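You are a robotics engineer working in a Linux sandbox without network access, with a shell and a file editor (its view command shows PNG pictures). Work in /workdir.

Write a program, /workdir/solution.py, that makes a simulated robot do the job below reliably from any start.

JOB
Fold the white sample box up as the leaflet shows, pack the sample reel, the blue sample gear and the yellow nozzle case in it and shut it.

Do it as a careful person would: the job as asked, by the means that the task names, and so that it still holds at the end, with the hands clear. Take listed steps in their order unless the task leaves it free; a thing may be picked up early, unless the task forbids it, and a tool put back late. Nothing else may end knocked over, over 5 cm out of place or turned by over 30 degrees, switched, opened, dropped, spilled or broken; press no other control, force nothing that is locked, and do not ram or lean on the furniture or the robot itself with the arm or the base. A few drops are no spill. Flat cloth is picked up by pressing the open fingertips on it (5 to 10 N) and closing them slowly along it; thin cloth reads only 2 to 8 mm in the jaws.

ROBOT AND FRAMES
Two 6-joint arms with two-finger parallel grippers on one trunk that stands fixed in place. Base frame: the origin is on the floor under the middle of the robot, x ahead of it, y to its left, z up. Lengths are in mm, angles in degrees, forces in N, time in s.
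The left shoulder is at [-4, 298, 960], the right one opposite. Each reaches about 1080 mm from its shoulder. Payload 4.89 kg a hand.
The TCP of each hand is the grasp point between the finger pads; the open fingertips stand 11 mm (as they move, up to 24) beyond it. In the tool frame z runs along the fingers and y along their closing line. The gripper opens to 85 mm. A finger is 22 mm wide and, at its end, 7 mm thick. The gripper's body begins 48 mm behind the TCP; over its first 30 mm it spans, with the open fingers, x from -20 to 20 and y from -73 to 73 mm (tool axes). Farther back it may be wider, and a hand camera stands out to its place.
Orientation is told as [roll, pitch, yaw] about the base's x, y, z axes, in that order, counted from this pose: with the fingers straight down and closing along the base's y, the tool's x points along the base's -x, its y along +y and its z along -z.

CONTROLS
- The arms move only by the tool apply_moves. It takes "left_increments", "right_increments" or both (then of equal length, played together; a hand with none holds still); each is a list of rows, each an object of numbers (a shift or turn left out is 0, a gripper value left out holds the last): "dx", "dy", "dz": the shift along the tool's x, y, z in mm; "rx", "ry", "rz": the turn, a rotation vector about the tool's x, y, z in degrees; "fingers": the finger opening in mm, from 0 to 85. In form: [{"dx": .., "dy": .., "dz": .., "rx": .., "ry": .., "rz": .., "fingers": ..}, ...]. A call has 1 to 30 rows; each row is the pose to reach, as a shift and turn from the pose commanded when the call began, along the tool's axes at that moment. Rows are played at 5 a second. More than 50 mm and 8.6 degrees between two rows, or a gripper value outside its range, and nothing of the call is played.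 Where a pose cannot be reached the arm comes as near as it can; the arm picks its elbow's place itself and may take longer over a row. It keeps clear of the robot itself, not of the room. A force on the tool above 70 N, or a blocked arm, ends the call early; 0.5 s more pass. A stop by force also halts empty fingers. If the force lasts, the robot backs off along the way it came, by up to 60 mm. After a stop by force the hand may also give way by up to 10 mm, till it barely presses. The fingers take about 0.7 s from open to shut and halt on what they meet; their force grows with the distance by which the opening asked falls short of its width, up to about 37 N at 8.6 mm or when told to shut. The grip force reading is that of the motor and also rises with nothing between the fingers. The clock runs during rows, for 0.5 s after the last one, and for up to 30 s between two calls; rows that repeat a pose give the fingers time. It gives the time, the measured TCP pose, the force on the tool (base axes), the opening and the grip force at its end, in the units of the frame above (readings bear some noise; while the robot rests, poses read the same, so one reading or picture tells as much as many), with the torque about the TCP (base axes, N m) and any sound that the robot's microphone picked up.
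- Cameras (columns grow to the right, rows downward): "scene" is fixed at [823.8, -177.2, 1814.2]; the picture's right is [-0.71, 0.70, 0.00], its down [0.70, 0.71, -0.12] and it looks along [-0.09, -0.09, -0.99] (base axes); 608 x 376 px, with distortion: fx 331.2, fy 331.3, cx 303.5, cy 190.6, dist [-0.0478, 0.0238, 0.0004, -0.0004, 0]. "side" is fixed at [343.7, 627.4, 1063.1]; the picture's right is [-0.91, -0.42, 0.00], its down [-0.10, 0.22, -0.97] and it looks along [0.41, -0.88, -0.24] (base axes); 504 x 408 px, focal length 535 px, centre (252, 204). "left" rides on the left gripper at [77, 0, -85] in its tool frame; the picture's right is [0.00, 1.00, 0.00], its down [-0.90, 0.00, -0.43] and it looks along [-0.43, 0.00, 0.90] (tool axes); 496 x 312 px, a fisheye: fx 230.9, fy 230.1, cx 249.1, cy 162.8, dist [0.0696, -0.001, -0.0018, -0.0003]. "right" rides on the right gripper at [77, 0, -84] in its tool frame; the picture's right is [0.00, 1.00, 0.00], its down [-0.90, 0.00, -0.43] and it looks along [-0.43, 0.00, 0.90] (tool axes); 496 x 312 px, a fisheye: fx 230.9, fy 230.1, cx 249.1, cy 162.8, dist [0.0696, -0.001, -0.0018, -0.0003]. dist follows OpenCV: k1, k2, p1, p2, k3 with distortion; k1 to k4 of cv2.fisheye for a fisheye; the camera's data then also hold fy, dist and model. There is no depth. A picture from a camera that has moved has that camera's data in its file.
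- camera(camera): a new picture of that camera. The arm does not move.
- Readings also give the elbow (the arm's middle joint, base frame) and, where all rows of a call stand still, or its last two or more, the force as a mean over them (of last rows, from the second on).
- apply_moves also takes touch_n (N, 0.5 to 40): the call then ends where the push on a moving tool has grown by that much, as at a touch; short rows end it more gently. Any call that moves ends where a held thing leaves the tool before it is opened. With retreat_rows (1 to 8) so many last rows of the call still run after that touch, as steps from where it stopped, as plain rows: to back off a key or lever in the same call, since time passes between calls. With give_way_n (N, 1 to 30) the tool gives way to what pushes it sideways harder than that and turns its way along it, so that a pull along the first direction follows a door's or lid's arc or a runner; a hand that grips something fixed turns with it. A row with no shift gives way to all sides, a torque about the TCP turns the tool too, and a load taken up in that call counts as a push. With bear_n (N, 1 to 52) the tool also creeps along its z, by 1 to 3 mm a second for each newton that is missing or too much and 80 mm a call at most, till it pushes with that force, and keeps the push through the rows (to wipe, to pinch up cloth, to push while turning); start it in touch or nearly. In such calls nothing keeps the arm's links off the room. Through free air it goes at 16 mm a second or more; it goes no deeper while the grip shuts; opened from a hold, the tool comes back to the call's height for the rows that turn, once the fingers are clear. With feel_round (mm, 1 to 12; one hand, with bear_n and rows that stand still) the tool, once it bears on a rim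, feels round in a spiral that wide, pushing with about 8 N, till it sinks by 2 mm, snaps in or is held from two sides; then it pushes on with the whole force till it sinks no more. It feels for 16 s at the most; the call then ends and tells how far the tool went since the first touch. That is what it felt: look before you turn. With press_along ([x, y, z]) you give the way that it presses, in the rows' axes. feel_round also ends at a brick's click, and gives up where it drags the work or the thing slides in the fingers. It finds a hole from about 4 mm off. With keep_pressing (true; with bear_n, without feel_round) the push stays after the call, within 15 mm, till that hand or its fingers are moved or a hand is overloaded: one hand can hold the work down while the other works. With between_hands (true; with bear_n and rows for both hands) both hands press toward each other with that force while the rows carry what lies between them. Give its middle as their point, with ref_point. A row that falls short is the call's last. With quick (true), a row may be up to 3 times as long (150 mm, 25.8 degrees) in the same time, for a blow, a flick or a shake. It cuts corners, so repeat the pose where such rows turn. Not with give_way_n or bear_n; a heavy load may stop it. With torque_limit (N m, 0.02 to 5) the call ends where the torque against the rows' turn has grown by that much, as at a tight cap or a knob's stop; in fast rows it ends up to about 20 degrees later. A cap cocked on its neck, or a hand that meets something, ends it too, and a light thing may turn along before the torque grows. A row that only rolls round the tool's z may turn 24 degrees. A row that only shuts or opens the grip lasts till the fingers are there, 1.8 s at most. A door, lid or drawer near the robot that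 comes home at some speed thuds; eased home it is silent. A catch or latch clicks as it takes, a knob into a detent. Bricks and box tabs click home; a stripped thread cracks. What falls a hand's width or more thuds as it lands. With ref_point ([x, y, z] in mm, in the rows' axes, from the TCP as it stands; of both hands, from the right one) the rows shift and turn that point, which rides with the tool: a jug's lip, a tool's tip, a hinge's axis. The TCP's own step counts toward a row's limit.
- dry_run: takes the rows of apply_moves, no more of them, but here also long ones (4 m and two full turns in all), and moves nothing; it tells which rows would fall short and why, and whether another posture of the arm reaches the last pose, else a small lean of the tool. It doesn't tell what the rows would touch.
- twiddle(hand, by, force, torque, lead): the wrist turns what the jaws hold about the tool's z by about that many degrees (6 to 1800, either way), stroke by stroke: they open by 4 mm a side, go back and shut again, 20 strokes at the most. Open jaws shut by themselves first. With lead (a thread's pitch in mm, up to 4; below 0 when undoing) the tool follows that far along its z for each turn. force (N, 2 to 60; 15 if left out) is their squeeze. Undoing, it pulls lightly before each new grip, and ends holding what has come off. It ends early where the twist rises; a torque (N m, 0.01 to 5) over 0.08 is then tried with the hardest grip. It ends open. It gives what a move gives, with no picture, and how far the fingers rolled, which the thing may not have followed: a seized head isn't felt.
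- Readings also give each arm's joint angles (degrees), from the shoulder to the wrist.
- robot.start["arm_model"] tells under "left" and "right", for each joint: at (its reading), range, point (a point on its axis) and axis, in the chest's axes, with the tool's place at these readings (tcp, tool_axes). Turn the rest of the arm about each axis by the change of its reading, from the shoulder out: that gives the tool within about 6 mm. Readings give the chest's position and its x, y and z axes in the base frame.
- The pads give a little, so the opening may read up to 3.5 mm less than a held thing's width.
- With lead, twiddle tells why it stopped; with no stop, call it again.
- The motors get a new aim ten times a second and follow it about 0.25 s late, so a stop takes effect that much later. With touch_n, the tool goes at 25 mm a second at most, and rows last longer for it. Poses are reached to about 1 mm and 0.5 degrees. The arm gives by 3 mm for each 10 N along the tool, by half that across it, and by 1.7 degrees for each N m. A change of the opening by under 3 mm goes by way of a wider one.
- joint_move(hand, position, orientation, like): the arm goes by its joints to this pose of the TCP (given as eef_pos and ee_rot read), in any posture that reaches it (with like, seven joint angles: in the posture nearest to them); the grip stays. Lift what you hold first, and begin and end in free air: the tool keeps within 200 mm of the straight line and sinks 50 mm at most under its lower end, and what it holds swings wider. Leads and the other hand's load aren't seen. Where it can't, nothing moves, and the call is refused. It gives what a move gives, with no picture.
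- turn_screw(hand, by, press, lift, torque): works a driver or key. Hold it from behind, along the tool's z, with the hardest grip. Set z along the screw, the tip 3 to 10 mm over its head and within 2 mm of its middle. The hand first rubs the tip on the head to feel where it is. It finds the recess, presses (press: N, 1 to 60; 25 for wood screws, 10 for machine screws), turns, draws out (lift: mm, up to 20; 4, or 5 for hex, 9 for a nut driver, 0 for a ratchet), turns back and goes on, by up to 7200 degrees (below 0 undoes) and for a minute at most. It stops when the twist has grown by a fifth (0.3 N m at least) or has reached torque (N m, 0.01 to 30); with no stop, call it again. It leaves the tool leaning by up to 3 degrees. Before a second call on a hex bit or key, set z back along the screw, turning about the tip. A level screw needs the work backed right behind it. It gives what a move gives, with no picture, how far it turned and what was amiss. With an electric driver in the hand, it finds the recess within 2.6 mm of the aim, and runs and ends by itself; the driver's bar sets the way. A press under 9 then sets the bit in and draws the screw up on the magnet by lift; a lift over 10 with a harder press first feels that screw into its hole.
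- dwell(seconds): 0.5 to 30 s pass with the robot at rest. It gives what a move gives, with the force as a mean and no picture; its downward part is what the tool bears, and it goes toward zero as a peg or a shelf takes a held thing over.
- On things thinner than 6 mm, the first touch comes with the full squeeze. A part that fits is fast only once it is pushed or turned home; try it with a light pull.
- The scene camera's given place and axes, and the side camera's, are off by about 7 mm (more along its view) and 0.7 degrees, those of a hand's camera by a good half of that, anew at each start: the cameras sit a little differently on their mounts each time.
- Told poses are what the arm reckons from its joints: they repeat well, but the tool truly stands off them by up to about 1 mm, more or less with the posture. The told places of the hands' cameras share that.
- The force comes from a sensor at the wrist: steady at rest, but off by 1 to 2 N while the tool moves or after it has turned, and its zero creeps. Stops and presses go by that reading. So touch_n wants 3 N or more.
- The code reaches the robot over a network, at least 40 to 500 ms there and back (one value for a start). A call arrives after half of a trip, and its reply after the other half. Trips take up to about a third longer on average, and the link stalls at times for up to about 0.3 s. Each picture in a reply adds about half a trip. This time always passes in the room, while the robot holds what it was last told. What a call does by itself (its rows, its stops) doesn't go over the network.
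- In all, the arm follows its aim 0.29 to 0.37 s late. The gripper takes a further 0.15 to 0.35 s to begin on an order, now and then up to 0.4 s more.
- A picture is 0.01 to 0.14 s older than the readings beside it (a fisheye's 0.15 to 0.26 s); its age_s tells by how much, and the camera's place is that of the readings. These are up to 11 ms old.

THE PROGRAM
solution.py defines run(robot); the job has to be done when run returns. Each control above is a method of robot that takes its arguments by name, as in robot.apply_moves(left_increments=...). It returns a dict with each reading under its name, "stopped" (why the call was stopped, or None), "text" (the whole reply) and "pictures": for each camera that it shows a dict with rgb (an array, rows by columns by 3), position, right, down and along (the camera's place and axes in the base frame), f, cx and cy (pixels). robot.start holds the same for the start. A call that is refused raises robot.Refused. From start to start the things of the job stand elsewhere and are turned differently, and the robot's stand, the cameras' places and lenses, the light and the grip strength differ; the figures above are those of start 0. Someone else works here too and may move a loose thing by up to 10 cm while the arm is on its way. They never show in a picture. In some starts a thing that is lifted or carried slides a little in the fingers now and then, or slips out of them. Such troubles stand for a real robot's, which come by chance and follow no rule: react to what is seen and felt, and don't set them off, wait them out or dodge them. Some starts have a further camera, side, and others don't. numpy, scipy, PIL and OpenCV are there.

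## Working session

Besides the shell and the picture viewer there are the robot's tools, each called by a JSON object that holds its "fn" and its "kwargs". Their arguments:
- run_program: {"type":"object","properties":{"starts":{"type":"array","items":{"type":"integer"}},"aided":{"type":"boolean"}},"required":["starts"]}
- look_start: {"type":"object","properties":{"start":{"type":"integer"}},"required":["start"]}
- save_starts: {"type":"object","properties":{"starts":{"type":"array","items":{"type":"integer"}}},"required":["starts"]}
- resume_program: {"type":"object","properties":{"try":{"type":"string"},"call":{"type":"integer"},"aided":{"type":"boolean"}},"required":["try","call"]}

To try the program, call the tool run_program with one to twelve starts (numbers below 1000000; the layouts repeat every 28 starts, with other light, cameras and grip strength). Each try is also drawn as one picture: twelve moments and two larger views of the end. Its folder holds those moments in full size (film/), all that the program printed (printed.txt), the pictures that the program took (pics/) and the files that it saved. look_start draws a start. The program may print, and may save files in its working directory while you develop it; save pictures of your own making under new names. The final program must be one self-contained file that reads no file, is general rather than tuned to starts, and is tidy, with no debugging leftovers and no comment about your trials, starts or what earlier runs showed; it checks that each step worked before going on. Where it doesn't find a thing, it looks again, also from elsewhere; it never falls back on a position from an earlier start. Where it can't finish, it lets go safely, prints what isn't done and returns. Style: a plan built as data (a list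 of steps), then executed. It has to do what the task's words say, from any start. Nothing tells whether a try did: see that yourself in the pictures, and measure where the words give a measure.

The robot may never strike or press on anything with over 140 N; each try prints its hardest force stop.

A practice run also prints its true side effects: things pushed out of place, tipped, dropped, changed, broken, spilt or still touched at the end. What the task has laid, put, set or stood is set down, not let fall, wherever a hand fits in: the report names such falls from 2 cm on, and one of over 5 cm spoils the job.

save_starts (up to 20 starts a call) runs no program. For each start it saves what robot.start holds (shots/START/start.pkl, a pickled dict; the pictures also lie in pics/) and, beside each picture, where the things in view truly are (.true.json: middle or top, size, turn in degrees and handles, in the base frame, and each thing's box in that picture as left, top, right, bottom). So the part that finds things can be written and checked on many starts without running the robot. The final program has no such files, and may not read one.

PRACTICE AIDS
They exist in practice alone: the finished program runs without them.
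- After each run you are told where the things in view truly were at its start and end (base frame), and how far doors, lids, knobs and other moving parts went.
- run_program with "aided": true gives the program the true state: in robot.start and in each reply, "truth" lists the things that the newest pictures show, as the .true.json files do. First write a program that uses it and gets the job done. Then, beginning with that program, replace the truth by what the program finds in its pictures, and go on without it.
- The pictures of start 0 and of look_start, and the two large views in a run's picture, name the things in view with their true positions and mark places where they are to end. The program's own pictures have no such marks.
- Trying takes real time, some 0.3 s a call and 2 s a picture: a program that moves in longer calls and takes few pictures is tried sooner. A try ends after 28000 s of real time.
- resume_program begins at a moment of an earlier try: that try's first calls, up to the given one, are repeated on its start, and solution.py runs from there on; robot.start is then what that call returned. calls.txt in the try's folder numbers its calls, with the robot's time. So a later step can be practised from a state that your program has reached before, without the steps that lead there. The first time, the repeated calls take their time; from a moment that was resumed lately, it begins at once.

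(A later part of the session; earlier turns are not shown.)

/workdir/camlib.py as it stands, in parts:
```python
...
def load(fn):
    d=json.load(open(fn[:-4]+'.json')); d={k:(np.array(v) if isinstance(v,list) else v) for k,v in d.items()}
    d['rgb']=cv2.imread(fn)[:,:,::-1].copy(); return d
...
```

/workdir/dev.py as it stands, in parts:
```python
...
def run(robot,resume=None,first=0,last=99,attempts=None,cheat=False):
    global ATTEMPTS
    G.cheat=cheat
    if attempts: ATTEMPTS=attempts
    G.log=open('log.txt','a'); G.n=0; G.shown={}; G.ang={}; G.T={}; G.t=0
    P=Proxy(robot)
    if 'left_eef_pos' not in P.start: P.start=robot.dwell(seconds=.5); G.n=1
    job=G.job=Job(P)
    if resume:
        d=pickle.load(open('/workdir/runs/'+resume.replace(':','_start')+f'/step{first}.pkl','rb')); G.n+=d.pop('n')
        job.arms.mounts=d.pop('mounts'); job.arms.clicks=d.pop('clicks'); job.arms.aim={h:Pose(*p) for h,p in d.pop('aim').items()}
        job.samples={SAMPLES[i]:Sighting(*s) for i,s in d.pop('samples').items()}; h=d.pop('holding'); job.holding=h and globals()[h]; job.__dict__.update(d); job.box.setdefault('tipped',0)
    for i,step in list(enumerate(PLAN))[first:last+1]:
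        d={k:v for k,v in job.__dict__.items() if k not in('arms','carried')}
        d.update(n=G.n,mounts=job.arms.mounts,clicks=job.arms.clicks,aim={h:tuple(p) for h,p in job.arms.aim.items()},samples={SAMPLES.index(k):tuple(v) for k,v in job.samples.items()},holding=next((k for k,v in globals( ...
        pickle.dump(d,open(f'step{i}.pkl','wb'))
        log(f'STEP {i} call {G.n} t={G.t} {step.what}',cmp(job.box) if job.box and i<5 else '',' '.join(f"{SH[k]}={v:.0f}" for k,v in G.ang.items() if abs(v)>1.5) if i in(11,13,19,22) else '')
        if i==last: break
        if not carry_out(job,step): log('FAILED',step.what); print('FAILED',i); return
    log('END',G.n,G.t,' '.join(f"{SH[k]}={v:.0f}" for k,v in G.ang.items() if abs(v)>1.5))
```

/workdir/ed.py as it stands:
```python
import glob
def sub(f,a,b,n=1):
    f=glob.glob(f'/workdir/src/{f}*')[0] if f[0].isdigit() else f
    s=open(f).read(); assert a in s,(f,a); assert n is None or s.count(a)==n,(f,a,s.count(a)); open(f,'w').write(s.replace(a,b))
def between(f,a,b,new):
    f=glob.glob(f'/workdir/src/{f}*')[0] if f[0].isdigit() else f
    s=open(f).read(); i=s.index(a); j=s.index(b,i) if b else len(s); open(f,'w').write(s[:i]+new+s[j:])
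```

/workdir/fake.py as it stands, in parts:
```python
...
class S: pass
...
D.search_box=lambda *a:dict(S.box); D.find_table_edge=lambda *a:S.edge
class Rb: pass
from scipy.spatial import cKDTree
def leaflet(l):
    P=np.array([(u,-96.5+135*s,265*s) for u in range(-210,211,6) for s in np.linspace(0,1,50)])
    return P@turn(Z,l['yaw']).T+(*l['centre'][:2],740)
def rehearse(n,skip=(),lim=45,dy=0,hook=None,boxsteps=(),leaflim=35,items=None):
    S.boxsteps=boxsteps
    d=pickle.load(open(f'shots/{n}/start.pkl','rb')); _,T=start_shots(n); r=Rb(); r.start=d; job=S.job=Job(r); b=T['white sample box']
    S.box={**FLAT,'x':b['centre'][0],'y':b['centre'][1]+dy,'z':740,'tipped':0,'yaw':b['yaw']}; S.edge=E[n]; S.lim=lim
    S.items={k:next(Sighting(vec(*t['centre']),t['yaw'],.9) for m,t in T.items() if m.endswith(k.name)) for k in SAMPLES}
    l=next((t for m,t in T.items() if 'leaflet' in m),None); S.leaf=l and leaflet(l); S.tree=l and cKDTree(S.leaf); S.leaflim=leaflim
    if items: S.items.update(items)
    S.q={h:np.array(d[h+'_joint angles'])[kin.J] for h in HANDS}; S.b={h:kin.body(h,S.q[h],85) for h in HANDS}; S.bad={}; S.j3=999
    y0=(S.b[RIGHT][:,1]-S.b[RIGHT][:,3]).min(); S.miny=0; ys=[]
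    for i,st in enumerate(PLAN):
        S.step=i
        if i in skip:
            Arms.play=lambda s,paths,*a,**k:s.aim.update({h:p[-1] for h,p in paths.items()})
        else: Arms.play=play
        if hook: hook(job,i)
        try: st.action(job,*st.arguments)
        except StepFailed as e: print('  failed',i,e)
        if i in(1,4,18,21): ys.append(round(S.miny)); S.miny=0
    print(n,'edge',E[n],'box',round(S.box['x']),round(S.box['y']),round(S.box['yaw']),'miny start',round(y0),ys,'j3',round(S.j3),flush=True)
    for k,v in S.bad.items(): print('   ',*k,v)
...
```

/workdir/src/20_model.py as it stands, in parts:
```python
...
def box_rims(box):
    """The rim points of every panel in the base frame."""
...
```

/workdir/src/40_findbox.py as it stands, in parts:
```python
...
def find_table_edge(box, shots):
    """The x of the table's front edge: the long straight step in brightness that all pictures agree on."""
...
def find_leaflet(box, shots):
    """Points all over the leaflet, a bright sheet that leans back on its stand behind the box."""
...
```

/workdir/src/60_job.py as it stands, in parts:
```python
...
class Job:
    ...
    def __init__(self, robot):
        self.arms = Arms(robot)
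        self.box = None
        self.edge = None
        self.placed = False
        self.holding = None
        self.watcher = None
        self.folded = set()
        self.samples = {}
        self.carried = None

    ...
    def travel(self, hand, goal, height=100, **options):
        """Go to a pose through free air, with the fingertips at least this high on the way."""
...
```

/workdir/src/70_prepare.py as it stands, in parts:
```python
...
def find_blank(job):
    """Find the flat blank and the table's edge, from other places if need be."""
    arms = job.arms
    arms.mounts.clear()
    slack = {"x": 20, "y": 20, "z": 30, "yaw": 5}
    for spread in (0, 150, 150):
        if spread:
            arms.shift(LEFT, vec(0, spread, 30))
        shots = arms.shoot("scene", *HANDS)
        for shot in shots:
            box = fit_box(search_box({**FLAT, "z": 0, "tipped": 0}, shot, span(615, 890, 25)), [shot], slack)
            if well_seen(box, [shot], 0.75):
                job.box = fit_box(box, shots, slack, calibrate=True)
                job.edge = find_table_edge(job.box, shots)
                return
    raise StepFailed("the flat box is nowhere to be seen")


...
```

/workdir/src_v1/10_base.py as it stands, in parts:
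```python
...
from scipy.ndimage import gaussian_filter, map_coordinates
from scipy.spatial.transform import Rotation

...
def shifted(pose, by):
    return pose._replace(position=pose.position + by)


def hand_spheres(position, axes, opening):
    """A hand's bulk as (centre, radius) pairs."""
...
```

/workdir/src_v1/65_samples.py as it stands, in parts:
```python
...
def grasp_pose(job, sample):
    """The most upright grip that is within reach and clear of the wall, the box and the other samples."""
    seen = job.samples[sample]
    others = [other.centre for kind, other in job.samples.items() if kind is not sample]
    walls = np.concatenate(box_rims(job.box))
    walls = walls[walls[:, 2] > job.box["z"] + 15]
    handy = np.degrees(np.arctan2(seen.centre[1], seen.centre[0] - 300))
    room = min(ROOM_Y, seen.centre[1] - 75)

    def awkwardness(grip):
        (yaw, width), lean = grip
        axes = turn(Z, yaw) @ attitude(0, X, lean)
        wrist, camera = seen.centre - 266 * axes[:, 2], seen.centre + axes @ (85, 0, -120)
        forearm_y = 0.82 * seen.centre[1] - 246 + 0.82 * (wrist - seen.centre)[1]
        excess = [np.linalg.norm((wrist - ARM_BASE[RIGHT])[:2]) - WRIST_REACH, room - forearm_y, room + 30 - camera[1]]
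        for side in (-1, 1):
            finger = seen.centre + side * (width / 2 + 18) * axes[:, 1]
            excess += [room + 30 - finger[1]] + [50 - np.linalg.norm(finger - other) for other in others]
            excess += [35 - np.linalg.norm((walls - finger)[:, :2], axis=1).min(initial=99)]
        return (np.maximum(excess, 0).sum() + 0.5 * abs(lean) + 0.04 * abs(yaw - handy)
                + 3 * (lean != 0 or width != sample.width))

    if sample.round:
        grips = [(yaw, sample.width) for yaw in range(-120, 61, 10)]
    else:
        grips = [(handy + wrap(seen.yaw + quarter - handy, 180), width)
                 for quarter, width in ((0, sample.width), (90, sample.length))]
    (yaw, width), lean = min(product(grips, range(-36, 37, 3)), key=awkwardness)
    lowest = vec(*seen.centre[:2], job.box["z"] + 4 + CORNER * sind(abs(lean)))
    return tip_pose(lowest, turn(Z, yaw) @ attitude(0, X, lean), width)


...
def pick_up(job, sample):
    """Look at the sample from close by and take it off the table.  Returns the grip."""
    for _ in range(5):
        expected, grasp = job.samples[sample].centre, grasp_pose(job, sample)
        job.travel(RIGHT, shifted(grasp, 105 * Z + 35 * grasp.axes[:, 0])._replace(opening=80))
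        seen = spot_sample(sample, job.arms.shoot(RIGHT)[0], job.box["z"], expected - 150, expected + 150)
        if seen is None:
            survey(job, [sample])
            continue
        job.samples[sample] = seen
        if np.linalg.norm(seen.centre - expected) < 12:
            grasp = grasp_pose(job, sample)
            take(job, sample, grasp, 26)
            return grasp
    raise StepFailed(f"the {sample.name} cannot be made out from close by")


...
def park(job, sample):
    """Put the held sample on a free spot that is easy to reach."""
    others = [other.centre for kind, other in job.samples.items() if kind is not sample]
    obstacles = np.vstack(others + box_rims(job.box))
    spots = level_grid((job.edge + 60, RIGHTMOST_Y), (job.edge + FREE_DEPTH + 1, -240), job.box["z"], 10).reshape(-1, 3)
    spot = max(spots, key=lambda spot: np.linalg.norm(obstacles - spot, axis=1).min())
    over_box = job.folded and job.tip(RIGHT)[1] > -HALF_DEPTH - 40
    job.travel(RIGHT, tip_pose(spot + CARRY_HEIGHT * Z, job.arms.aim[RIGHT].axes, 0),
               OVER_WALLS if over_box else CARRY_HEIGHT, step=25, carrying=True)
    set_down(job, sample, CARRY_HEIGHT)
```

View /workdir/v/a.png

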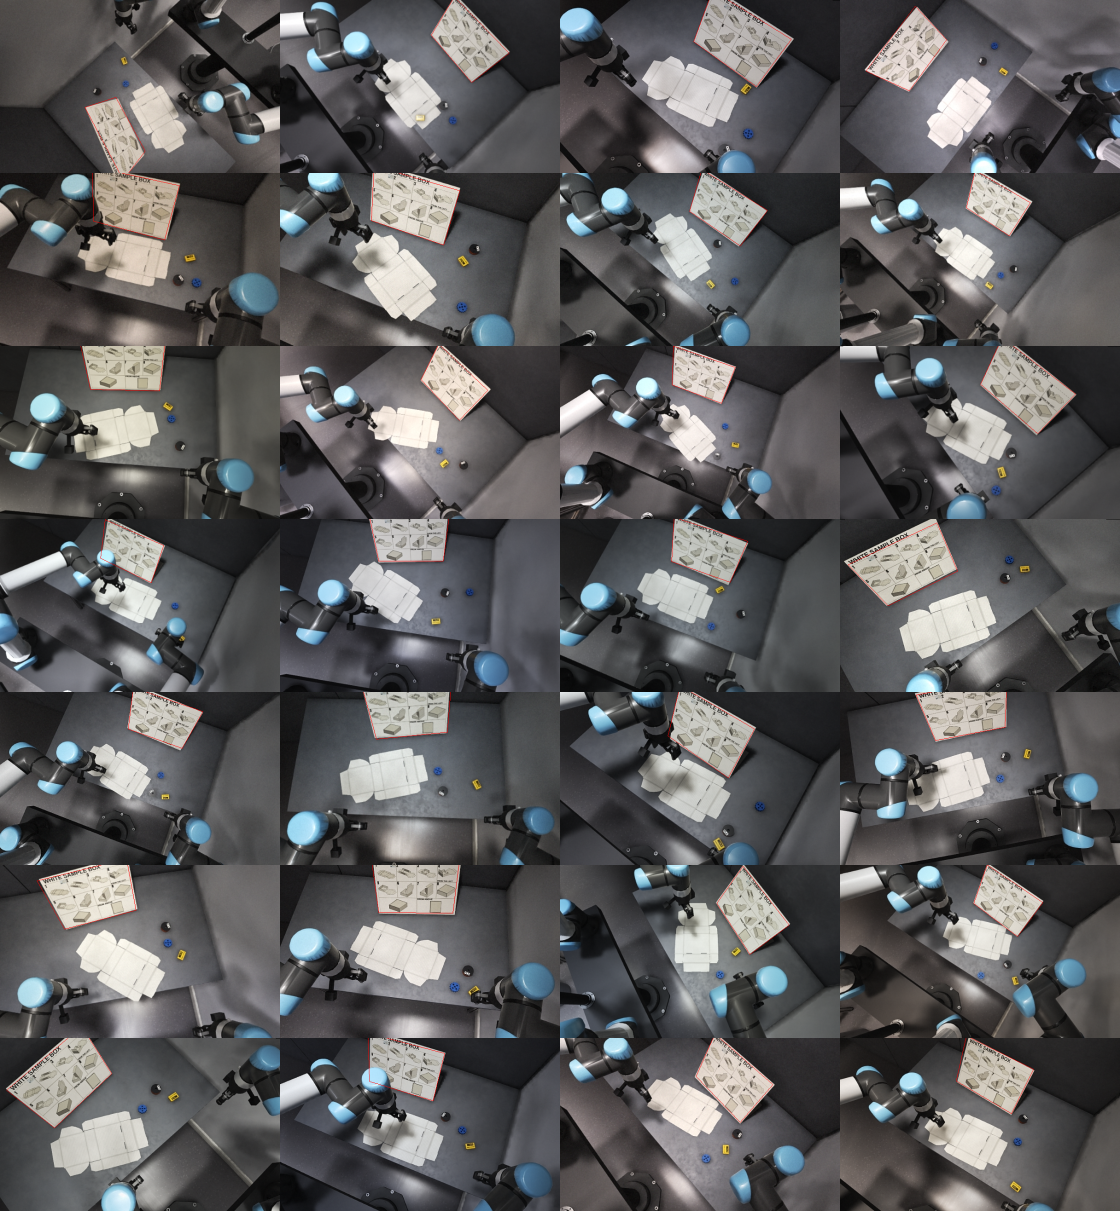

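```bash
cd /workdir && cat > /tmp/e.py <<'EOF'
from ed import *
sub('fake.py','''    l=next((t for m,t in T.items() if 'leaflet' in m),None); S.leaf=l and leaflet(l); S.tree=l and cKDTree(S.leaf); S.leaflim=leaflim
''','''    S.seen=pickle.load(open('leaflets.pkl','rb'))[n]; S.leaf=S.seen if n else leaflet({'centre':(1039,-180),'yaw':-109}); S.tree=cKDTree(S.leaf); S.leaflim=leaflim
''')
sub('fake.py','class Rb: pass','class Rb: pass\nD.find_leaflet=lambda *a:S.seen')
sub('60','''        self.edge = None
''','''        self.edge = None
        self.leaflet = None
''')
sub('70','''                job.edge = find_table_edge(job.box, shots)
''','''                job.edge = find_table_edge(job.box, shots)
                job.leaflet = KDTree(find_leaflet(job.box, shots))
''')
sub('70','''Find the flat blank and the table's edge, from''','''Find the flat blank, the table's edge and the leaflet, from''')
sub('10','''from scipy.spatial.transform''','''from scipy.spatial import KDTree
from scipy.spatial.transform''')
sub('65','''        return (np.maximum(excess, 0).sum()''','''        centres, radii = zip(*hand_spheres(seen.centre + 8 * Z, axes, width + 26))
        excess += [30 - min(job.leaflet.query(centres)[0] - radii)]
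        return (np.maximum(excess, 0).sum()''')
sub('65','''clear of the wall, the box and the other samples."""''','''clear of the wall, the leaflet, the box and other samples."""''')
sub('65','range(-120, 61, 10)','range(-120, 121, 10)')
sub('dev.py',"job.box.setdefault('tipped',0)","job.box.setdefault('tipped',0); job.leaflet=job.leaflet or KDTree(pickle.load(open('/workdir/leaflets.pkl','rb'))[int(resume.split(':')[1])%28])")
EOF
PYTHONPATH=. python3 /tmp/e.py; cat > g.py <<'EOF'
from fake import *
import time
_g=D.grasp_pose
def g(job,s):
    t=time.time(); p=_g(job,s); e=Rotation.from_matrix(p.axes@FINGERS_DOWN).as_euler('xyz',degrees=True).round(); k=(s.name,job.samples[s].centre[:2].round().tolist(),e[1:].tolist(),p.opening)
    if k not in S.seen_g and (abs(e[1])>0 or p.opening!=s.width): S.seen_g.append(k); print('      ',*k,round(time.time()-t,1))
    return p
D.grasp_pose=g
for n in eval(sys.argv[1]):
    S.seen_g=[]; rehearse(n,skip=[2,*range(3,19),22],lim=10,leaflim=35)
EOF
(timeout 550 python3 g.py 'range(0,14)' > /tmp/g1 2>&1 &) ; timeout 550 python3 g.py 'range(14,28)' > /tmp/g2 2>&1; sleep 5; cat /tmp/g1 /tmp/g2
```

```text
  failed 2 the fingers did not reach the card
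       reel [952.0, -486.0] [-27.0, -50.0] 54 0.1
       nozzle case [662.0, -515.0] [-24.0, -112.0] 32 0.0
0 edge 602 box 754 -116 -15 miny start -683 [-683, 0, 0, -581] j3 46
    19 LEAF right pick_up:78<fetch:14<pack:28 8
    19 LEAF right take:64<pick_up:86<fetch:14 19
    19 LEAF right take:65<pick_up:86<fetch:14 22
    19 LEAF right take:71<pick_up:86<fetch:14 30
    21 LEAF right park:110<fetch:16<pack:28 32
    21 LEAF right set_down:94<park:112<fetch:16 20
    21 LEAF right set_down:100<park:112<fetch:16 33
  failed 2 the fingers did not reach the card
1 edge 503 box 617 -129 -1 miny start -581 [-581, 0, 0, -560] j3 68
  failed 2 the fingers did not reach the card
       reel [628.0, -406.0] [-3.0, -50.0] 54 0.1
       gear [758.0, -446.0] [-12.0, -70.0] 48 0.1
2 edge 553 box 767 -145 14 miny start -580 [-580, 0, 0, -566] j3 35
  failed 2 the fingers did not reach the card
       gear [833.0, -453.0] [-15.0, -60.0] 48 0.1
3 edge 597 box 751 -21 0 miny start -537 [-537, 0, 0, -567] j3 48
  failed 2 the fingers did not reach the card
4 edge 502 box 715 -31 0 miny start -514 [-514, 0, 0, -538] j3 68
  failed 2 the fingers did not reach the card
       nozzle case [803.0, -314.0] [0.0, -38.0] 50 0.0
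5 edge 454 box 598 -60 -29 miny start -536 [-536, 0, 0, -560] j3 53
  failed 2 the fingers did not reach the card
       gear [707.0, -461.0] [-15.0, -80.0] 48 0.1
6 edge 451 box 657 -94 -17 miny start -599 [-599, 0, 0, -564] j3 62
  failed 2 the fingers did not reach the card
       reel [776.0, -510.0] [-24.0, -70.0] 54 0.1
       gear [680.0, -468.0] [-18.0, -70.0] 48 0.1
       nozzle case [569.0, -452.0] [-12.0, -85.0] 32 0.0
7 edge 500 box 638 -203 5 miny start -647 [-647, 0, 0, -578] j3 68
  failed 2 the fingers did not reach the card
       nozzle case [805.0, -290.0] [0.0, -31.0] 50 0.0
8 edge 451 box 622 62 -163 miny start -530 [-530, 0, 0, -560] j3 73
  failed 2 the fingers did not reach the card
       reel [808.0, -445.0] [-12.0, -70.0] 54 0.1
9 edge 552 box 731 -24 38 miny start -623 [-623, 0, 0, -566] j3 58
  failed 2 the fingers did not reach the card
10 edge 406 box 529 -54 -26 miny start -539 [-539, 0, 0, -541] j3 83
  failed 2 the fingers did not reach the card
11 edge 504 box 690 -83 25 miny start -526 [-526, 0, 0, -553] j3 68
  failed 2 the fingers did not reach the card
       nozzle case [559.0, -415.0] [-6.0, -102.0] 32 0.0
12 edge 456 box 642 -18 4 miny start -517 [-517, 0, 0, -560] j3 76
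  failed 2 the fingers did not reach the card
       gear [805.0, -451.0] [-15.0, -60.0] 48 0.1
13 edge 502 box 716 22 -25 miny start -532 [-532, 0, 0, -564] j3 68
  failed 2 the fingers did not reach the card
       reel [791.0, -405.0] [-3.0, -50.0] 54 0.1
14 edge 549 box 762 -26 -2 miny start -523 [-523, 0, 0, -567] j3 44
  failed 2 the fingers did not reach the card
       gear [845.0, -455.0] [-15.0, -60.0] 48 0.1
       nozzle case [754.0, -490.0] [-24.0, -120.0] 32 0.0
15 edge 553 box 727 -42 -16 miny start -540 [-540, 0, 0, -569] j3 58
  failed 2 the fingers did not reach the card
16 edge 451 box 587 29 -12 miny start -514 [-514, 0, 0, -510] j3 76
  failed 2 the fingers did not reach the card
       nozzle case [791.0, -517.0] [-24.0, -63.0] 50 0.0
17 edge 603 box 840 -56 13 miny start -666 [-666, 0, 0, -588] j3 46
  failed 2 the fingers did not reach the card
       gear [706.0, -430.0] [-9.0, -60.0] 48 0.1
18 edge 406 box 595 -104 5 miny start -553 [-553, 0, 0, -564] j3 80
  failed 2 the fingers did not reach the card
19 edge 405 box 579 38 7 miny start -514 [-514, 0, 0, -557] j3 83
  failed 2 the fingers did not reach the card
       nozzle case [773.0, -437.0] [-12.0, -124.0] 50 0.0
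       nozzle case [822.0, -390.0] [0.0, -34.0] 50 0.0
20 edge 602 box 751 -145 -39 miny start -555 [-555, 0, 0, -565] j3 30
  failed 2 the fingers did not reach the card
       nozzle case [626.0, -403.0] [-3.0, -46.0] 32 0.0
21 edge 548 box 801 49 165 miny start -550 [-550, 0, 0, -563] j3 59
  failed 2 the fingers did not reach the card
       reel [685.0, -415.0] [-6.0, -50.0] 54 0.1
22 edge 405 box 597 -5 -31 miny start -553 [-553, 0, 0, -563] j3 73
  failed 2 the fingers did not reach the card
       nozzle case [530.0, -455.0] [-18.0, -45.0] 50 0.0
       nozzle case [623.0, -390.0] [0.0, -45.0] 50 0.0
23 edge 403 box 676 -134 18 miny start -610 [-610, 0, 0, -558] j3 83
  failed 2 the fingers did not reach the card
       nozzle case [751.0, -412.0] [-6.0, -97.0] 32 0.0
24 edge 603 box 794 -13 -27 miny start -627 [-627, 0, 0, -564] j3 46
  failed 2 the fingers did not reach the card
25 edge 401 box 565 -65 1 miny start -589 [-589, 0, 0, -566] j3 80
  failed 2 the fingers did not reach the card
26 edge 451 box 727 52 16 miny start -592 [-592, 0, 0, -510] j3 66
  failed 2 the fingers did not reach the card
       reel [993.0, -263.0] [-15.0, 40.0] 54 0.1
       nozzle case [621.0, -404.0] [-3.0, -97.0] 32 0.0
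27 edge 553 box 725 -83 4 miny start -581 [-581, 0, 0, -563] j3 31
```

```bash
cd /workdir && cat > /tmp/e.py <<'EOF'
from ed import *
sub('65','excess += [30 - min(job.leaflet','excess += [45 - min(job.leaflet')
sub('65','+ 3 * (lean != 0','+ 5 * (lean != 0')
sub('65','''    spot = max(spots, key=lambda spot: np.linalg.norm(obstacles - spot, axis=1).min())
''','''    spot = spots[np.argmax(np.minimum(obstacles.query(spots)[0], job.leaflet.query(spots)[0] - 50))]
''')
sub('65','obstacles = np.vstack(others + box_rims(job.box))','obstacles = KDTree(np.vstack(others + box_rims(job.box)))')
EOF
PYTHONPATH=. python3 /tmp/e.py; timeout 550 python3 g.py '[0,2,5,6,14,20,22,23,26,27]' | grep -v "failed 2"; ./mk ""
```

```text
       reel [952.0, -486.0] [-27.0, -50.0] 54 0.1
       nozzle case [662.0, -515.0] [-24.0, -112.0] 32 0.0
0 edge 602 box 754 -116 -15 miny start -683 [-683, 0, 0, -581] j3 46
    19 LEAF right pick_up:78<fetch:14<pack:28 8
    19 LEAF right take:64<pick_up:86<fetch:14 19
    19 LEAF right take:65<pick_up:86<fetch:14 22
    19 LEAF right take:71<pick_up:86<fetch:14 30
       reel [628.0, -406.0] [-3.0, -50.0] 54 0.1
       gear [758.0, -446.0] [-12.0, -70.0] 48 0.1
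2 edge 553 box 767 -145 14 miny start -580 [-580, 0, 0, -566] j3 35
5 edge 454 box 598 -60 -29 miny start -536 [-536, 0, 0, -543] j3 53
       gear [707.0, -461.0] [-15.0, -80.0] 48 0.1
6 edge 451 box 657 -94 -17 miny start -599 [-599, 0, 0, -564] j3 62
       reel [791.0, -405.0] [-3.0, -50.0] 54 0.1
14 edge 549 box 762 -26 -2 miny start -523 [-523, 0, 0, -567] j3 44
       nozzle case [773.0, -437.0] [-12.0, -124.0] 50 0.0
20 edge 602 box 751 -145 -39 miny start -555 [-555, 0, 0, -565] j3 30
       reel [685.0, -415.0] [-6.0, -50.0] 54 0.1
22 edge 405 box 597 -5 -31 miny start -553 [-553, 0, 0, -563] j3 73
       nozzle case [530.0, -455.0] [-18.0, -45.0] 50 0.0
23 edge 403 box 676 -134 18 miny start -610 [-610, 0, 0, -555] j3 83
26 edge 451 box 727 52 16 miny start -592 [-592, 0, 0, -510] j3 66
       reel [993.0, -263.0] [-21.0, 60.0] 54 0.1
       nozzle case [621.0, -404.0] [-3.0, -97.0] 32 0.0
27 edge 553 box 725 -83 4 miny start -581 [-581, 0, 0, -558] j3 31
```

```bash
cd /workdir && cat > /tmp/e.py <<'EOF'
from ed import *
sub('65','''        job.travel(RIGHT, shifted(grasp, 105 * Z + 35 * grasp.axes[:, 0])._replace(opening=80))
''','''        aslant = (35 + 100 * grasp.axes[2, 0]) * grasp.axes[:, 0]    # so that the sample's side shows too
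        job.travel(RIGHT, shifted(grasp, 105 * Z + aslant)._replace(opening=80))
''')
EOF
PYTHONPATH=. python3 /tmp/e.py; timeout 550 python3 g.py '[0,27]' | grep -v "failed 2"; ./mk ""
```

```text
       reel [952.0, -486.0] [-27.0, -50.0] 54 0.1
       nozzle case [662.0, -515.0] [-24.0, -112.0] 32 0.0
0 edge 602 box 754 -116 -15 miny start -683 [-683, 0, 0, -585] j3 46
    19 LEAF right pick_up:79<fetch:14<pack:28 24
    19 LEAF right take:64<pick_up:87<fetch:14 19
    19 LEAF right take:65<pick_up:87<fetch:14 22
    19 LEAF right take:71<pick_up:87<fetch:14 30
       reel [993.0, -263.0] [-21.0, 60.0] 54 0.1
       nozzle case [621.0, -404.0] [-3.0, -97.0] 32 0.0
27 edge 553 box 725 -83 4 miny start -581 [-581, 0, 0, -558] j3 30
```

{"fn": "run_program", "kwargs": {"starts": [84,86,89,90], "aided": true}}

```text
start 84: the program ran to its end; ended at 983 s after 452 calls; force stops 0; side effects: none; picture: runs/045_start84/film.png
truly, at the start (base frame, mm): white sample box middle [754.0, -116.0, 741.0], turned -15.0 degrees; sample reel middle [952.0, -486.0, 749.0], turned 25.0 degrees; white sample box inside top [754.0, -115.0, 742.0], turned -15.0 degrees; blue sample gear middle [769.0, -385.0, 748.0], turned 1.0 degrees; yellow nozzle case middle [662.0, -515.0, 748.0], turned 68.0 degrees; white sample box left side middle [650.0, -88.0, 741.0], turned to -0.0 degrees (shut 90.0, open 0.0); white sample box left back ear middle [675.0, 4.0, 741.0], turned to 0.0 degrees (shut 90.0, open 0.0); white sample box left front ear middle [625.0, -182.0, 741.0], turned to -0.0 degrees (shut 90.0, open 0.0); white sample box left lid wing middle [709.0, 95.0, 741.0], turned to 0.0 degrees (shut 90.0, open 0.0); white sample box back wall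 middle [779.0, -23.0, 741.0], turned to -0.0 degrees (shut 90.0, open 0.0); white sample box front wall middle [729.0, -209.0, 741.0], turned to -0.0 degrees (shut 90.0, open 0.0); white sample box lid middle [803.0, 66.0, 741.0], turned to 0.0 degrees (shut 90.0, open 0.0); white sample box wall top middle [722.0, -237.0, 741.0], turned to -0.0 degrees (shut 90.0, open 0.0); white sample box inner wall middle [714.0, -265.0, 741.0], turned to -0.0 degrees (shut 90.0, open 0.0); white sample box lid flap middle [826.0, 151.0, 741.0], turned to 0.0 degrees (shut 90.0, open 0.0); white sample box right side middle [858.0, -144.0, 741.0], turned to -0.0 degrees (shut 90.0, open 0.0)
truly, at the end (base frame, mm): white sample box middle [716.0, 66.0, 741.0], turned -2.0 degrees; sample reel middle [702.0, 39.0, 751.0], turned -39.0 degrees; white sample box inside top [716.0, 67.0, 742.0], turned -2.0 degrees; blue sample gear middle [705.0, 95.0, 750.0], turned 128.0 degrees; yellow nozzle case middle [757.0, 67.0, 750.0], turned 178.0 degrees; white sample box wall top middle [714.0, -1.0, 794.0], turned to 91.0 degrees (shut 90.0, open 0.0); white sample box front wall middle [714.0, -4.0, 768.0], turned to 89.5 degrees (shut 90.0, open 0.0); white sample box inner wall middle [715.0, 1.0, 768.0], turned to 88.2 degrees (shut 90.0, open 0.0); white sample box lid flap middle [715.0, 5.0, 770.0], turned to 86.9 degrees (shut 90.0, open 0.0); white sample box left front ear middle [663.0, 0.0, 767.0], turned to 89.6 degrees (shut 90.0, open 0.0); white sample box right front ear middle [766.0, -3.0, 768.0], turned to 89.6 degrees (shut 90.0, open 0.0); white sample box lid middle [717.0, 72.0, 793.0], turned to 92.9 degrees (shut 90.0, open 0.0); white sample box left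 lid wing middle [641.0, 71.0, 773.0], turned to 94.5 degrees (shut 90.0, open 0.0); white sample box right lid wing middle [792.0, 66.0, 773.0], turned to 95.3 degrees (shut 90.0, open 0.0); white sample box left side middle [635.0, 68.0, 768.0], turned to 89.8 degrees (shut 90.0, open 0.0); white sample box right side middle [798.0, 64.0, 768.0], turned to 89.4 degrees (shut 90.0, open 0.0)
truly, parts that move: white sample box left side turns from 90 (shut) to 0 (open) degrees: -0 at the start, -0 to 149.6 on the way, 89.8 at the end; white sample box left back ear turns from 90 (shut) to 0 (open) degrees: 0 at the start, -27.7 to 170.9 on the way, 89.5 at the end; white sample box left front ear turns from 90 (shut) to 0 (open) degrees: -0 at the start, -27.7 to 165.9 on the way, 89.6 at the end; white sample box left lid wing turns from 90 (shut) to 0 (open) degrees: 0 at the start, 0 to 158.4 on the way, 94.5 at the end; white sample box back wall turns from 90 (shut) to 0 (open) degrees: -0 at the start, -2.6 to 90.5 on the way, 87.8 at the end; white sample box front wall turns from 90 (shut) to 0 (open) degrees: -0 at the start, -0 to 90.5 on the way, 89.5 at the end; white sample box lid turns from 90 (shut) to 0 (open) degrees: 0 at the start, -1 to 92.9 on the way, 92.9 at the end; white sample box wall top turns from 90 (shut) to 0 (open) degrees: -0 at the start, -0 to 94.4 on the way, 91 at the end

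start 86: the program ran to its end; ended at 1133 s after 490 calls; force stops 0; side effects: none; picture: runs/045_start86/film.png
truly, at the start (base frame, mm): white sample box middle [767.0, -146.0, 741.0], turned 14.0 degrees; sample reel middle [628.0, -407.0, 749.0], turned 54.0 degrees; white sample box inside top [767.0, -144.0, 742.0], turned 14.0 degrees; blue sample gear middle [757.0, -446.0, 748.0], turned 117.0 degrees; yellow nozzle case middle [930.0, -310.0, 748.0], turned 179.0 degrees; white sample box left lid wing middle [625.0, 17.0, 741.0], turned to 0.0 degrees (shut 90.0, open 0.0); white sample box lid flap middle [699.0, 123.0, 741.0], turned to 0.0 degrees (shut 90.0, open 0.0); white sample box left back ear middle [640.0, -79.0, 741.0], turned to 0.0 degrees (shut 90.0, open 0.0); white sample box lid middle [721.0, 37.0, 741.0], turned to 0.0 degrees (shut 90.0, open 0.0); white sample box back wall middle [744.0, -52.0, 741.0], turned to -0.0 degrees (shut 90.0, open 0.0); white sample box left side middle [663.0, -172.0, 741.0], turned to -0.0 degrees (shut 90.0, open 0.0); white sample box left front ear middle [687.0, -266.0, 741.0], turned to -0.0 degrees (shut 90.0, open 0.0); white sample box right lid wing middle [815.0, 65.0, 741.0], turned to 0.0 degrees (shut 90.0, open 0.0); white sample box inner wall middle [805.0, -294.0, 741.0], turned to -0.0 degrees (shut 90.0, open 0.0); white sample box wall top middle [798.0, -267.0, 741.0], turned to -0.0 degrees (shut 90.0, open 0.0); white sample box right back ear middle [848.0, -27.0, 741.0], turned to 0.0 degrees (shut 90.0, open 0.0)
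truly, at the end (base frame, mm): white sample box middle [667.0, 55.0, 741.0], turned -6.0 degrees; sample reel middle [651.0, 29.0, 751.0], turned -1.0 degrees; white sample box inside top [667.0, 56.0, 742.0], turned -6.0 degrees; blue sample gear middle [657.0, 87.0, 750.0], turned -109.0 degrees; yellow nozzle case middle [709.0, 54.0, 750.0], turned 174.0 degrees; white sample box wall top middle [660.0, -12.0, 794.0], turned to 91.6 degrees (shut 90.0, open 0.0); white sample box front wall middle [660.0, -14.0, 768.0], turned to 89.5 degrees (shut 90.0, open 0.0); white sample box inner wall middle [660.0, -9.0, 768.0], turned to 87.7 degrees (shut 90.0, open 0.0); white sample box right front ear middle [712.0, -17.0, 768.0], turned to 89.6 degrees (shut 90.0, open 0.0); white sample box left front ear middle [608.0, -7.0, 767.0], turned to 89.6 degrees (shut 90.0, open 0.0); white sample box lid flap middle [676.0, 149.0, 915.0], turned to 86.4 degrees (shut 90.0, open 0.0); white sample box lid middle [677.0, 166.0, 846.0], turned to 37.4 degrees (shut 90.0, open 0.0); white sample box right side middle [747.0, 47.0, 768.0], turned to 89.3 degrees (shut 90.0, open 0.0); white sample box left lid wing middle [600.0, 153.0, 851.0], turned to 94.1 degrees (shut 90.0, open 0.0); white sample box left side middle [586.0, 63.0, 768.0], turned to 89.7 degrees (shut 90.0, open 0.0); white sample box right lid wing middle [751.0, 139.0, 851.0], turned to 94.3 degrees (shut 90.0, open 0.0)
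truly, parts that move: white sample box left lid wing turns from 90 (shut) to 0 (open) degrees: 0 at the start, 0 to 157.6 on the way, 94.1 at the end; white sample box lid flap turns from 90 (shut) to 0 (open) degrees: 0 at the start, 0 to 146.1 on the way, 86.4 at the end; white sample box left back ear turns from 90 (shut) to 0 (open) degrees: 0 at the start, -27.7 to 172 on the way, 90.4 at the end; white sample box lid turns from 90 (shut) to 0 (open) degrees: 0 at the start, -1.1 to 69.1 on the way, 37.4 at the end; white sample box back wall turns from 90 (shut) to 0 (open) degrees: -0 at the start, -2.6 to 90.6 on the way, 47.6 at the end; white sample box left side turns from 90 (shut) to 0 (open) degrees: -0 at the start, -0 to 148.9 on the way, 89.7 at the end; white sample box left front ear turns from 90 (shut) to 0 (open) degrees: -0 at the start, -27.7 to 164.4 on the way, 89.6 at the end; white sample box right lid wing turns from 90 (shut) to 0 (open) degrees: 0 at the start, 0 to 158 on the way, 94.3 at the end
Could not calibrate the cameras: the views of the blank do not agree

start 89: the program ran to its end; ended at 989 s after 430 calls; force stops 0; side effects: none; picture: runs/045_start89/film.png
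truly, at the start (base frame, mm): white sample box middle [598.0, -60.0, 741.0], turned -29.0 degrees; sample reel middle [887.0, -349.0, 749.0], turned 20.0 degrees; white sample box inside top [599.0, -59.0, 742.0], turned -29.0 degrees; blue sample gear middle [582.0, -373.0, 748.0], turned -59.0 degrees; yellow nozzle case middle [803.0, -314.0, 748.0], turned 52.0 degrees; white sample box left side middle [504.0, -7.0, 741.0], turned to -0.0 degrees (shut 90.0, open 0.0); white sample box left back ear middle [551.0, 76.0, 741.0], turned to 0.0 degrees (shut 90.0, open 0.0); white sample box back wall middle [645.0, 24.0, 741.0], turned to -0.0 degrees (shut 90.0, open 0.0); white sample box left front ear middle [457.0, -92.0, 741.0], turned to -0.0 degrees (shut 90.0, open 0.0); white sample box left lid wing middle [607.0, 155.0, 741.0], turned to 0.0 degrees (shut 90.0, open 0.0); white sample box front wall middle [551.0, -144.0, 741.0], turned to -0.0 degrees (shut 90.0, open 0.0); white sample box lid middle [690.0, 104.0, 741.0], turned to 0.0 degrees (shut 90.0, open 0.0); white sample box right side middle [692.0, -113.0, 741.0], turned to -0.0 degrees (shut 90.0, open 0.0); white sample box wall top middle [537.0, -169.0, 741.0], turned to -0.0 degrees (shut 90.0, open 0.0); white sample box right back ear middle [738.0, -30.0, 741.0], turned to 0.0 degrees (shut 90.0, open 0.0); white sample box inner wall middle [523.0, -194.0, 741.0], turned to -0.0 degrees (shut 90.0, open 0.0)
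truly, at the end (base frame, mm): white sample box middle [558.0, 67.0, 741.0], turned -1.0 degrees; sample reel middle [547.0, 40.0, 751.0], turned -40.0 degrees; white sample box inside top [558.0, 68.0, 742.0], turned -1.0 degrees; blue sample gear middle [547.0, 97.0, 750.0], turned 80.0 degrees; yellow nozzle case middle [600.0, 69.0, 750.0], turned -1.0 degrees; white sample box wall top middle [557.0, -1.0, 794.0], turned to 86.5 degrees (shut 90.0, open 0.0); white sample box front wall middle [557.0, -3.0, 768.0], turned to 89.5 degrees (shut 90.0, open 0.0); white sample box inner wall middle [557.0, 2.0, 768.0], turned to 92.7 degrees (shut 90.0, open 0.0); white sample box lid flap middle [557.0, 5.0, 771.0], turned to 87.2 degrees (shut 90.0, open 0.0); white sample box left front ear middle [505.0, 0.0, 767.0], turned to 89.6 degrees (shut 90.0, open 0.0); white sample box right front ear middle [609.0, -1.0, 767.0], turned to 89.6 degrees (shut 90.0, open 0.0); white sample box lid middle [558.0, 72.0, 793.0], turned to 92.6 degrees (shut 90.0, open 0.0); white sample box left lid wing middle [482.0, 70.0, 773.0], turned to 94.7 degrees (shut 90.0, open 0.0); white sample box right lid wing middle [634.0, 68.0, 773.0], turned to 95.2 degrees (shut 90.0, open 0.0); white sample box left side middle [477.0, 68.0, 768.0], turned to 89.9 degrees (shut 90.0, open 0.0); white sample box right side middle [639.0, 65.0, 768.0], turned to 89.7 degrees (shut 90.0, open 0.0)
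truly, parts that move: white sample box left side turns from 90 (shut) to 0 (open) degrees: -0 at the start, -0 to 150 on the way, 89.9 at the end; white sample box left back ear turns from 90 (shut) to 0 (open) degrees: 0 at the start, -27.7 to 166.5 on the way, 89.5 at the end; white sample box back wall turns from 90 (shut) to 0 (open) degrees: -0 at the start, -2.7 to 90.5 on the way, 87.8 at the end; white sample box left front ear turns from 90 (shut) to 0 (open) degrees: -0 at the start, -27.7 to 164.1 on the way, 89.6 at the end; white sample box left lid wing turns from 90 (shut) to 0 (open) degrees: 0 at the start, 0 to 158.7 on the way, 94.7 at the end; white sample box front wall turns from 90 (shut) to 0 (open) degrees: -0 at the start, -0 to 90.6 on the way, 89.5 at the end; white sample box lid turns from 90 (shut) to 0 (open) degrees: 0 at the start, -1.2 to 92.6 on the way, 92.6 at the end; white sample box right side turns from 90 (shut) to 0 (open) degrees: -0 at the start, -0 to 150 on the way, 89.7 at the end

start 90: the program ran to its end; ended at 963 s after 440 calls; force stops 0; side effects: none; picture: runs/045_start90/film.png
truly, at the start (base frame, mm): white sample box middle [657.0, -94.0, 741.0], turned -17.0 degrees; sample reel middle [835.0, -221.0, 749.0], turned 43.0 degrees; white sample box inside top [657.0, -93.0, 742.0], turned -17.0 degrees; blue sample gear middle [707.0, -461.0, 748.0], turned 139.0 degrees; yellow nozzle case middle [595.0, -351.0, 748.0], turned 80.0 degrees; white sample box left back ear middle [583.0, 29.0, 741.0], turned to 0.0 degrees (shut 90.0, open 0.0); white sample box left side middle [554.0, -62.0, 741.0], turned to -0.0 degrees (shut 90.0, open 0.0); white sample box back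 wall middle [685.0, -2.0, 741.0], turned to -0.0 degrees (shut 90.0, open 0.0); white sample box left lid wing middle [620.0, 119.0, 741.0], turned to 0.0 degrees (shut 90.0, open 0.0); white sample box left front ear middle [526.0, -154.0, 741.0], turned to -0.0 degrees (shut 90.0, open 0.0); white sample box lid middle [713.0, 86.0, 741.0], turned to 0.0 degrees (shut 90.0, open 0.0); white sample box front wall middle [628.0, -186.0, 741.0], turned to -0.0 degrees (shut 90.0, open 0.0); white sample box inner wall middle [611.0, -241.0, 741.0], turned to -0.0 degrees (shut 90.0, open 0.0); white sample box wall top middle [620.0, -213.0, 741.0], turned to -0.0 degrees (shut 90.0, open 0.0); white sample box right back ear middle [788.0, -34.0, 741.0], turned to 0.0 degrees (shut 90.0, open 0.0); white sample box right side middle [760.0, -126.0, 741.0], turned to -0.0 degrees (shut 90.0, open 0.0)
truly, at the end (base frame, mm): white sample box middle [559.0, 67.0, 741.0], turned -1.0 degrees; sample reel middle [546.0, 41.0, 751.0], turned -38.0 degrees; white sample box inside top [559.0, 68.0, 742.0], turned -1.0 degrees; blue sample gear middle [547.0, 96.0, 750.0], turned -80.0 degrees; yellow nozzle case middle [602.0, 70.0, 750.0], turned 179.0 degrees; white sample box wall top middle [558.0, 0.0, 794.0], turned to 85.9 degrees (shut 90.0, open 0.0); white sample box front wall middle [558.0, -3.0, 768.0], turned to 89.5 degrees (shut 90.0, open 0.0); white sample box inner wall middle [558.0, 3.0, 768.0], turned to 93.3 degrees (shut 90.0, open 0.0); white sample box lid flap middle [558.0, 5.0, 771.0], turned to 89.5 degrees (shut 90.0, open 0.0); white sample box left front ear middle [506.0, 1.0, 767.0], turned to 89.6 degrees (shut 90.0, open 0.0);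 white sample box right front ear middle [610.0, -1.0, 768.0], turned to 89.6 degrees (shut 90.0, open 0.0); white sample box lid middle [559.0, 71.0, 794.0], turned to 90.7 degrees (shut 90.0, open 0.0); white sample box left lid wing middle [483.0, 69.0, 773.0], turned to 94.4 degrees (shut 90.0, open 0.0); white sample box right lid wing middle [635.0, 66.0, 773.0], turned to 94.7 degrees (shut 90.0, open 0.0); white sample box left side middle [478.0, 69.0, 768.0], turned to 89.7 degrees (shut 90.0, open 0.0); white sample box right side middle [640.0, 66.0, 768.0], turned to 89.2 degrees (shut 90.0, open 0.0)
truly, parts that move: white sample box left back ear turns from 90 (shut) to 0 (open) degrees: 0 at the start, -27.7 to 166.7 on the way, 89.6 at the end; white sample box left side turns from 90 (shut) to 0 (open) degrees: -0 at the start, -0 to 149.1 on the way, 89.7 at the end; white sample box back wall turns from 90 (shut) to 0 (open) degrees: -0 at the start, -1.8 to 90.5 on the way, 89.7 at the end; white sample box left lid wing turns from 90 (shut) to 0 (open) degrees: 0 at the start, 0 to 158.1 on the way, 94.4 at the end; white sample box left front ear turns from 90 (shut) to 0 (open) degrees: -0 at the start, -27.7 to 164.3 on the way, 89.6 at the end; white sample box lid turns from 90 (shut) to 0 (open) degrees: 0 at the start, -1.1 to 90.7 on the way, 90.7 at the end; white sample box front wall turns from 90 (shut) to 0 (open) degrees: -0 at the start, -0 to 90.5 on the way, 89.5 at the end; white sample box inner wall turns from 90 (shut) to 0 (open) degrees: -0 at the start, -0 to 138.3 on the way, 93.3 at the end
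```

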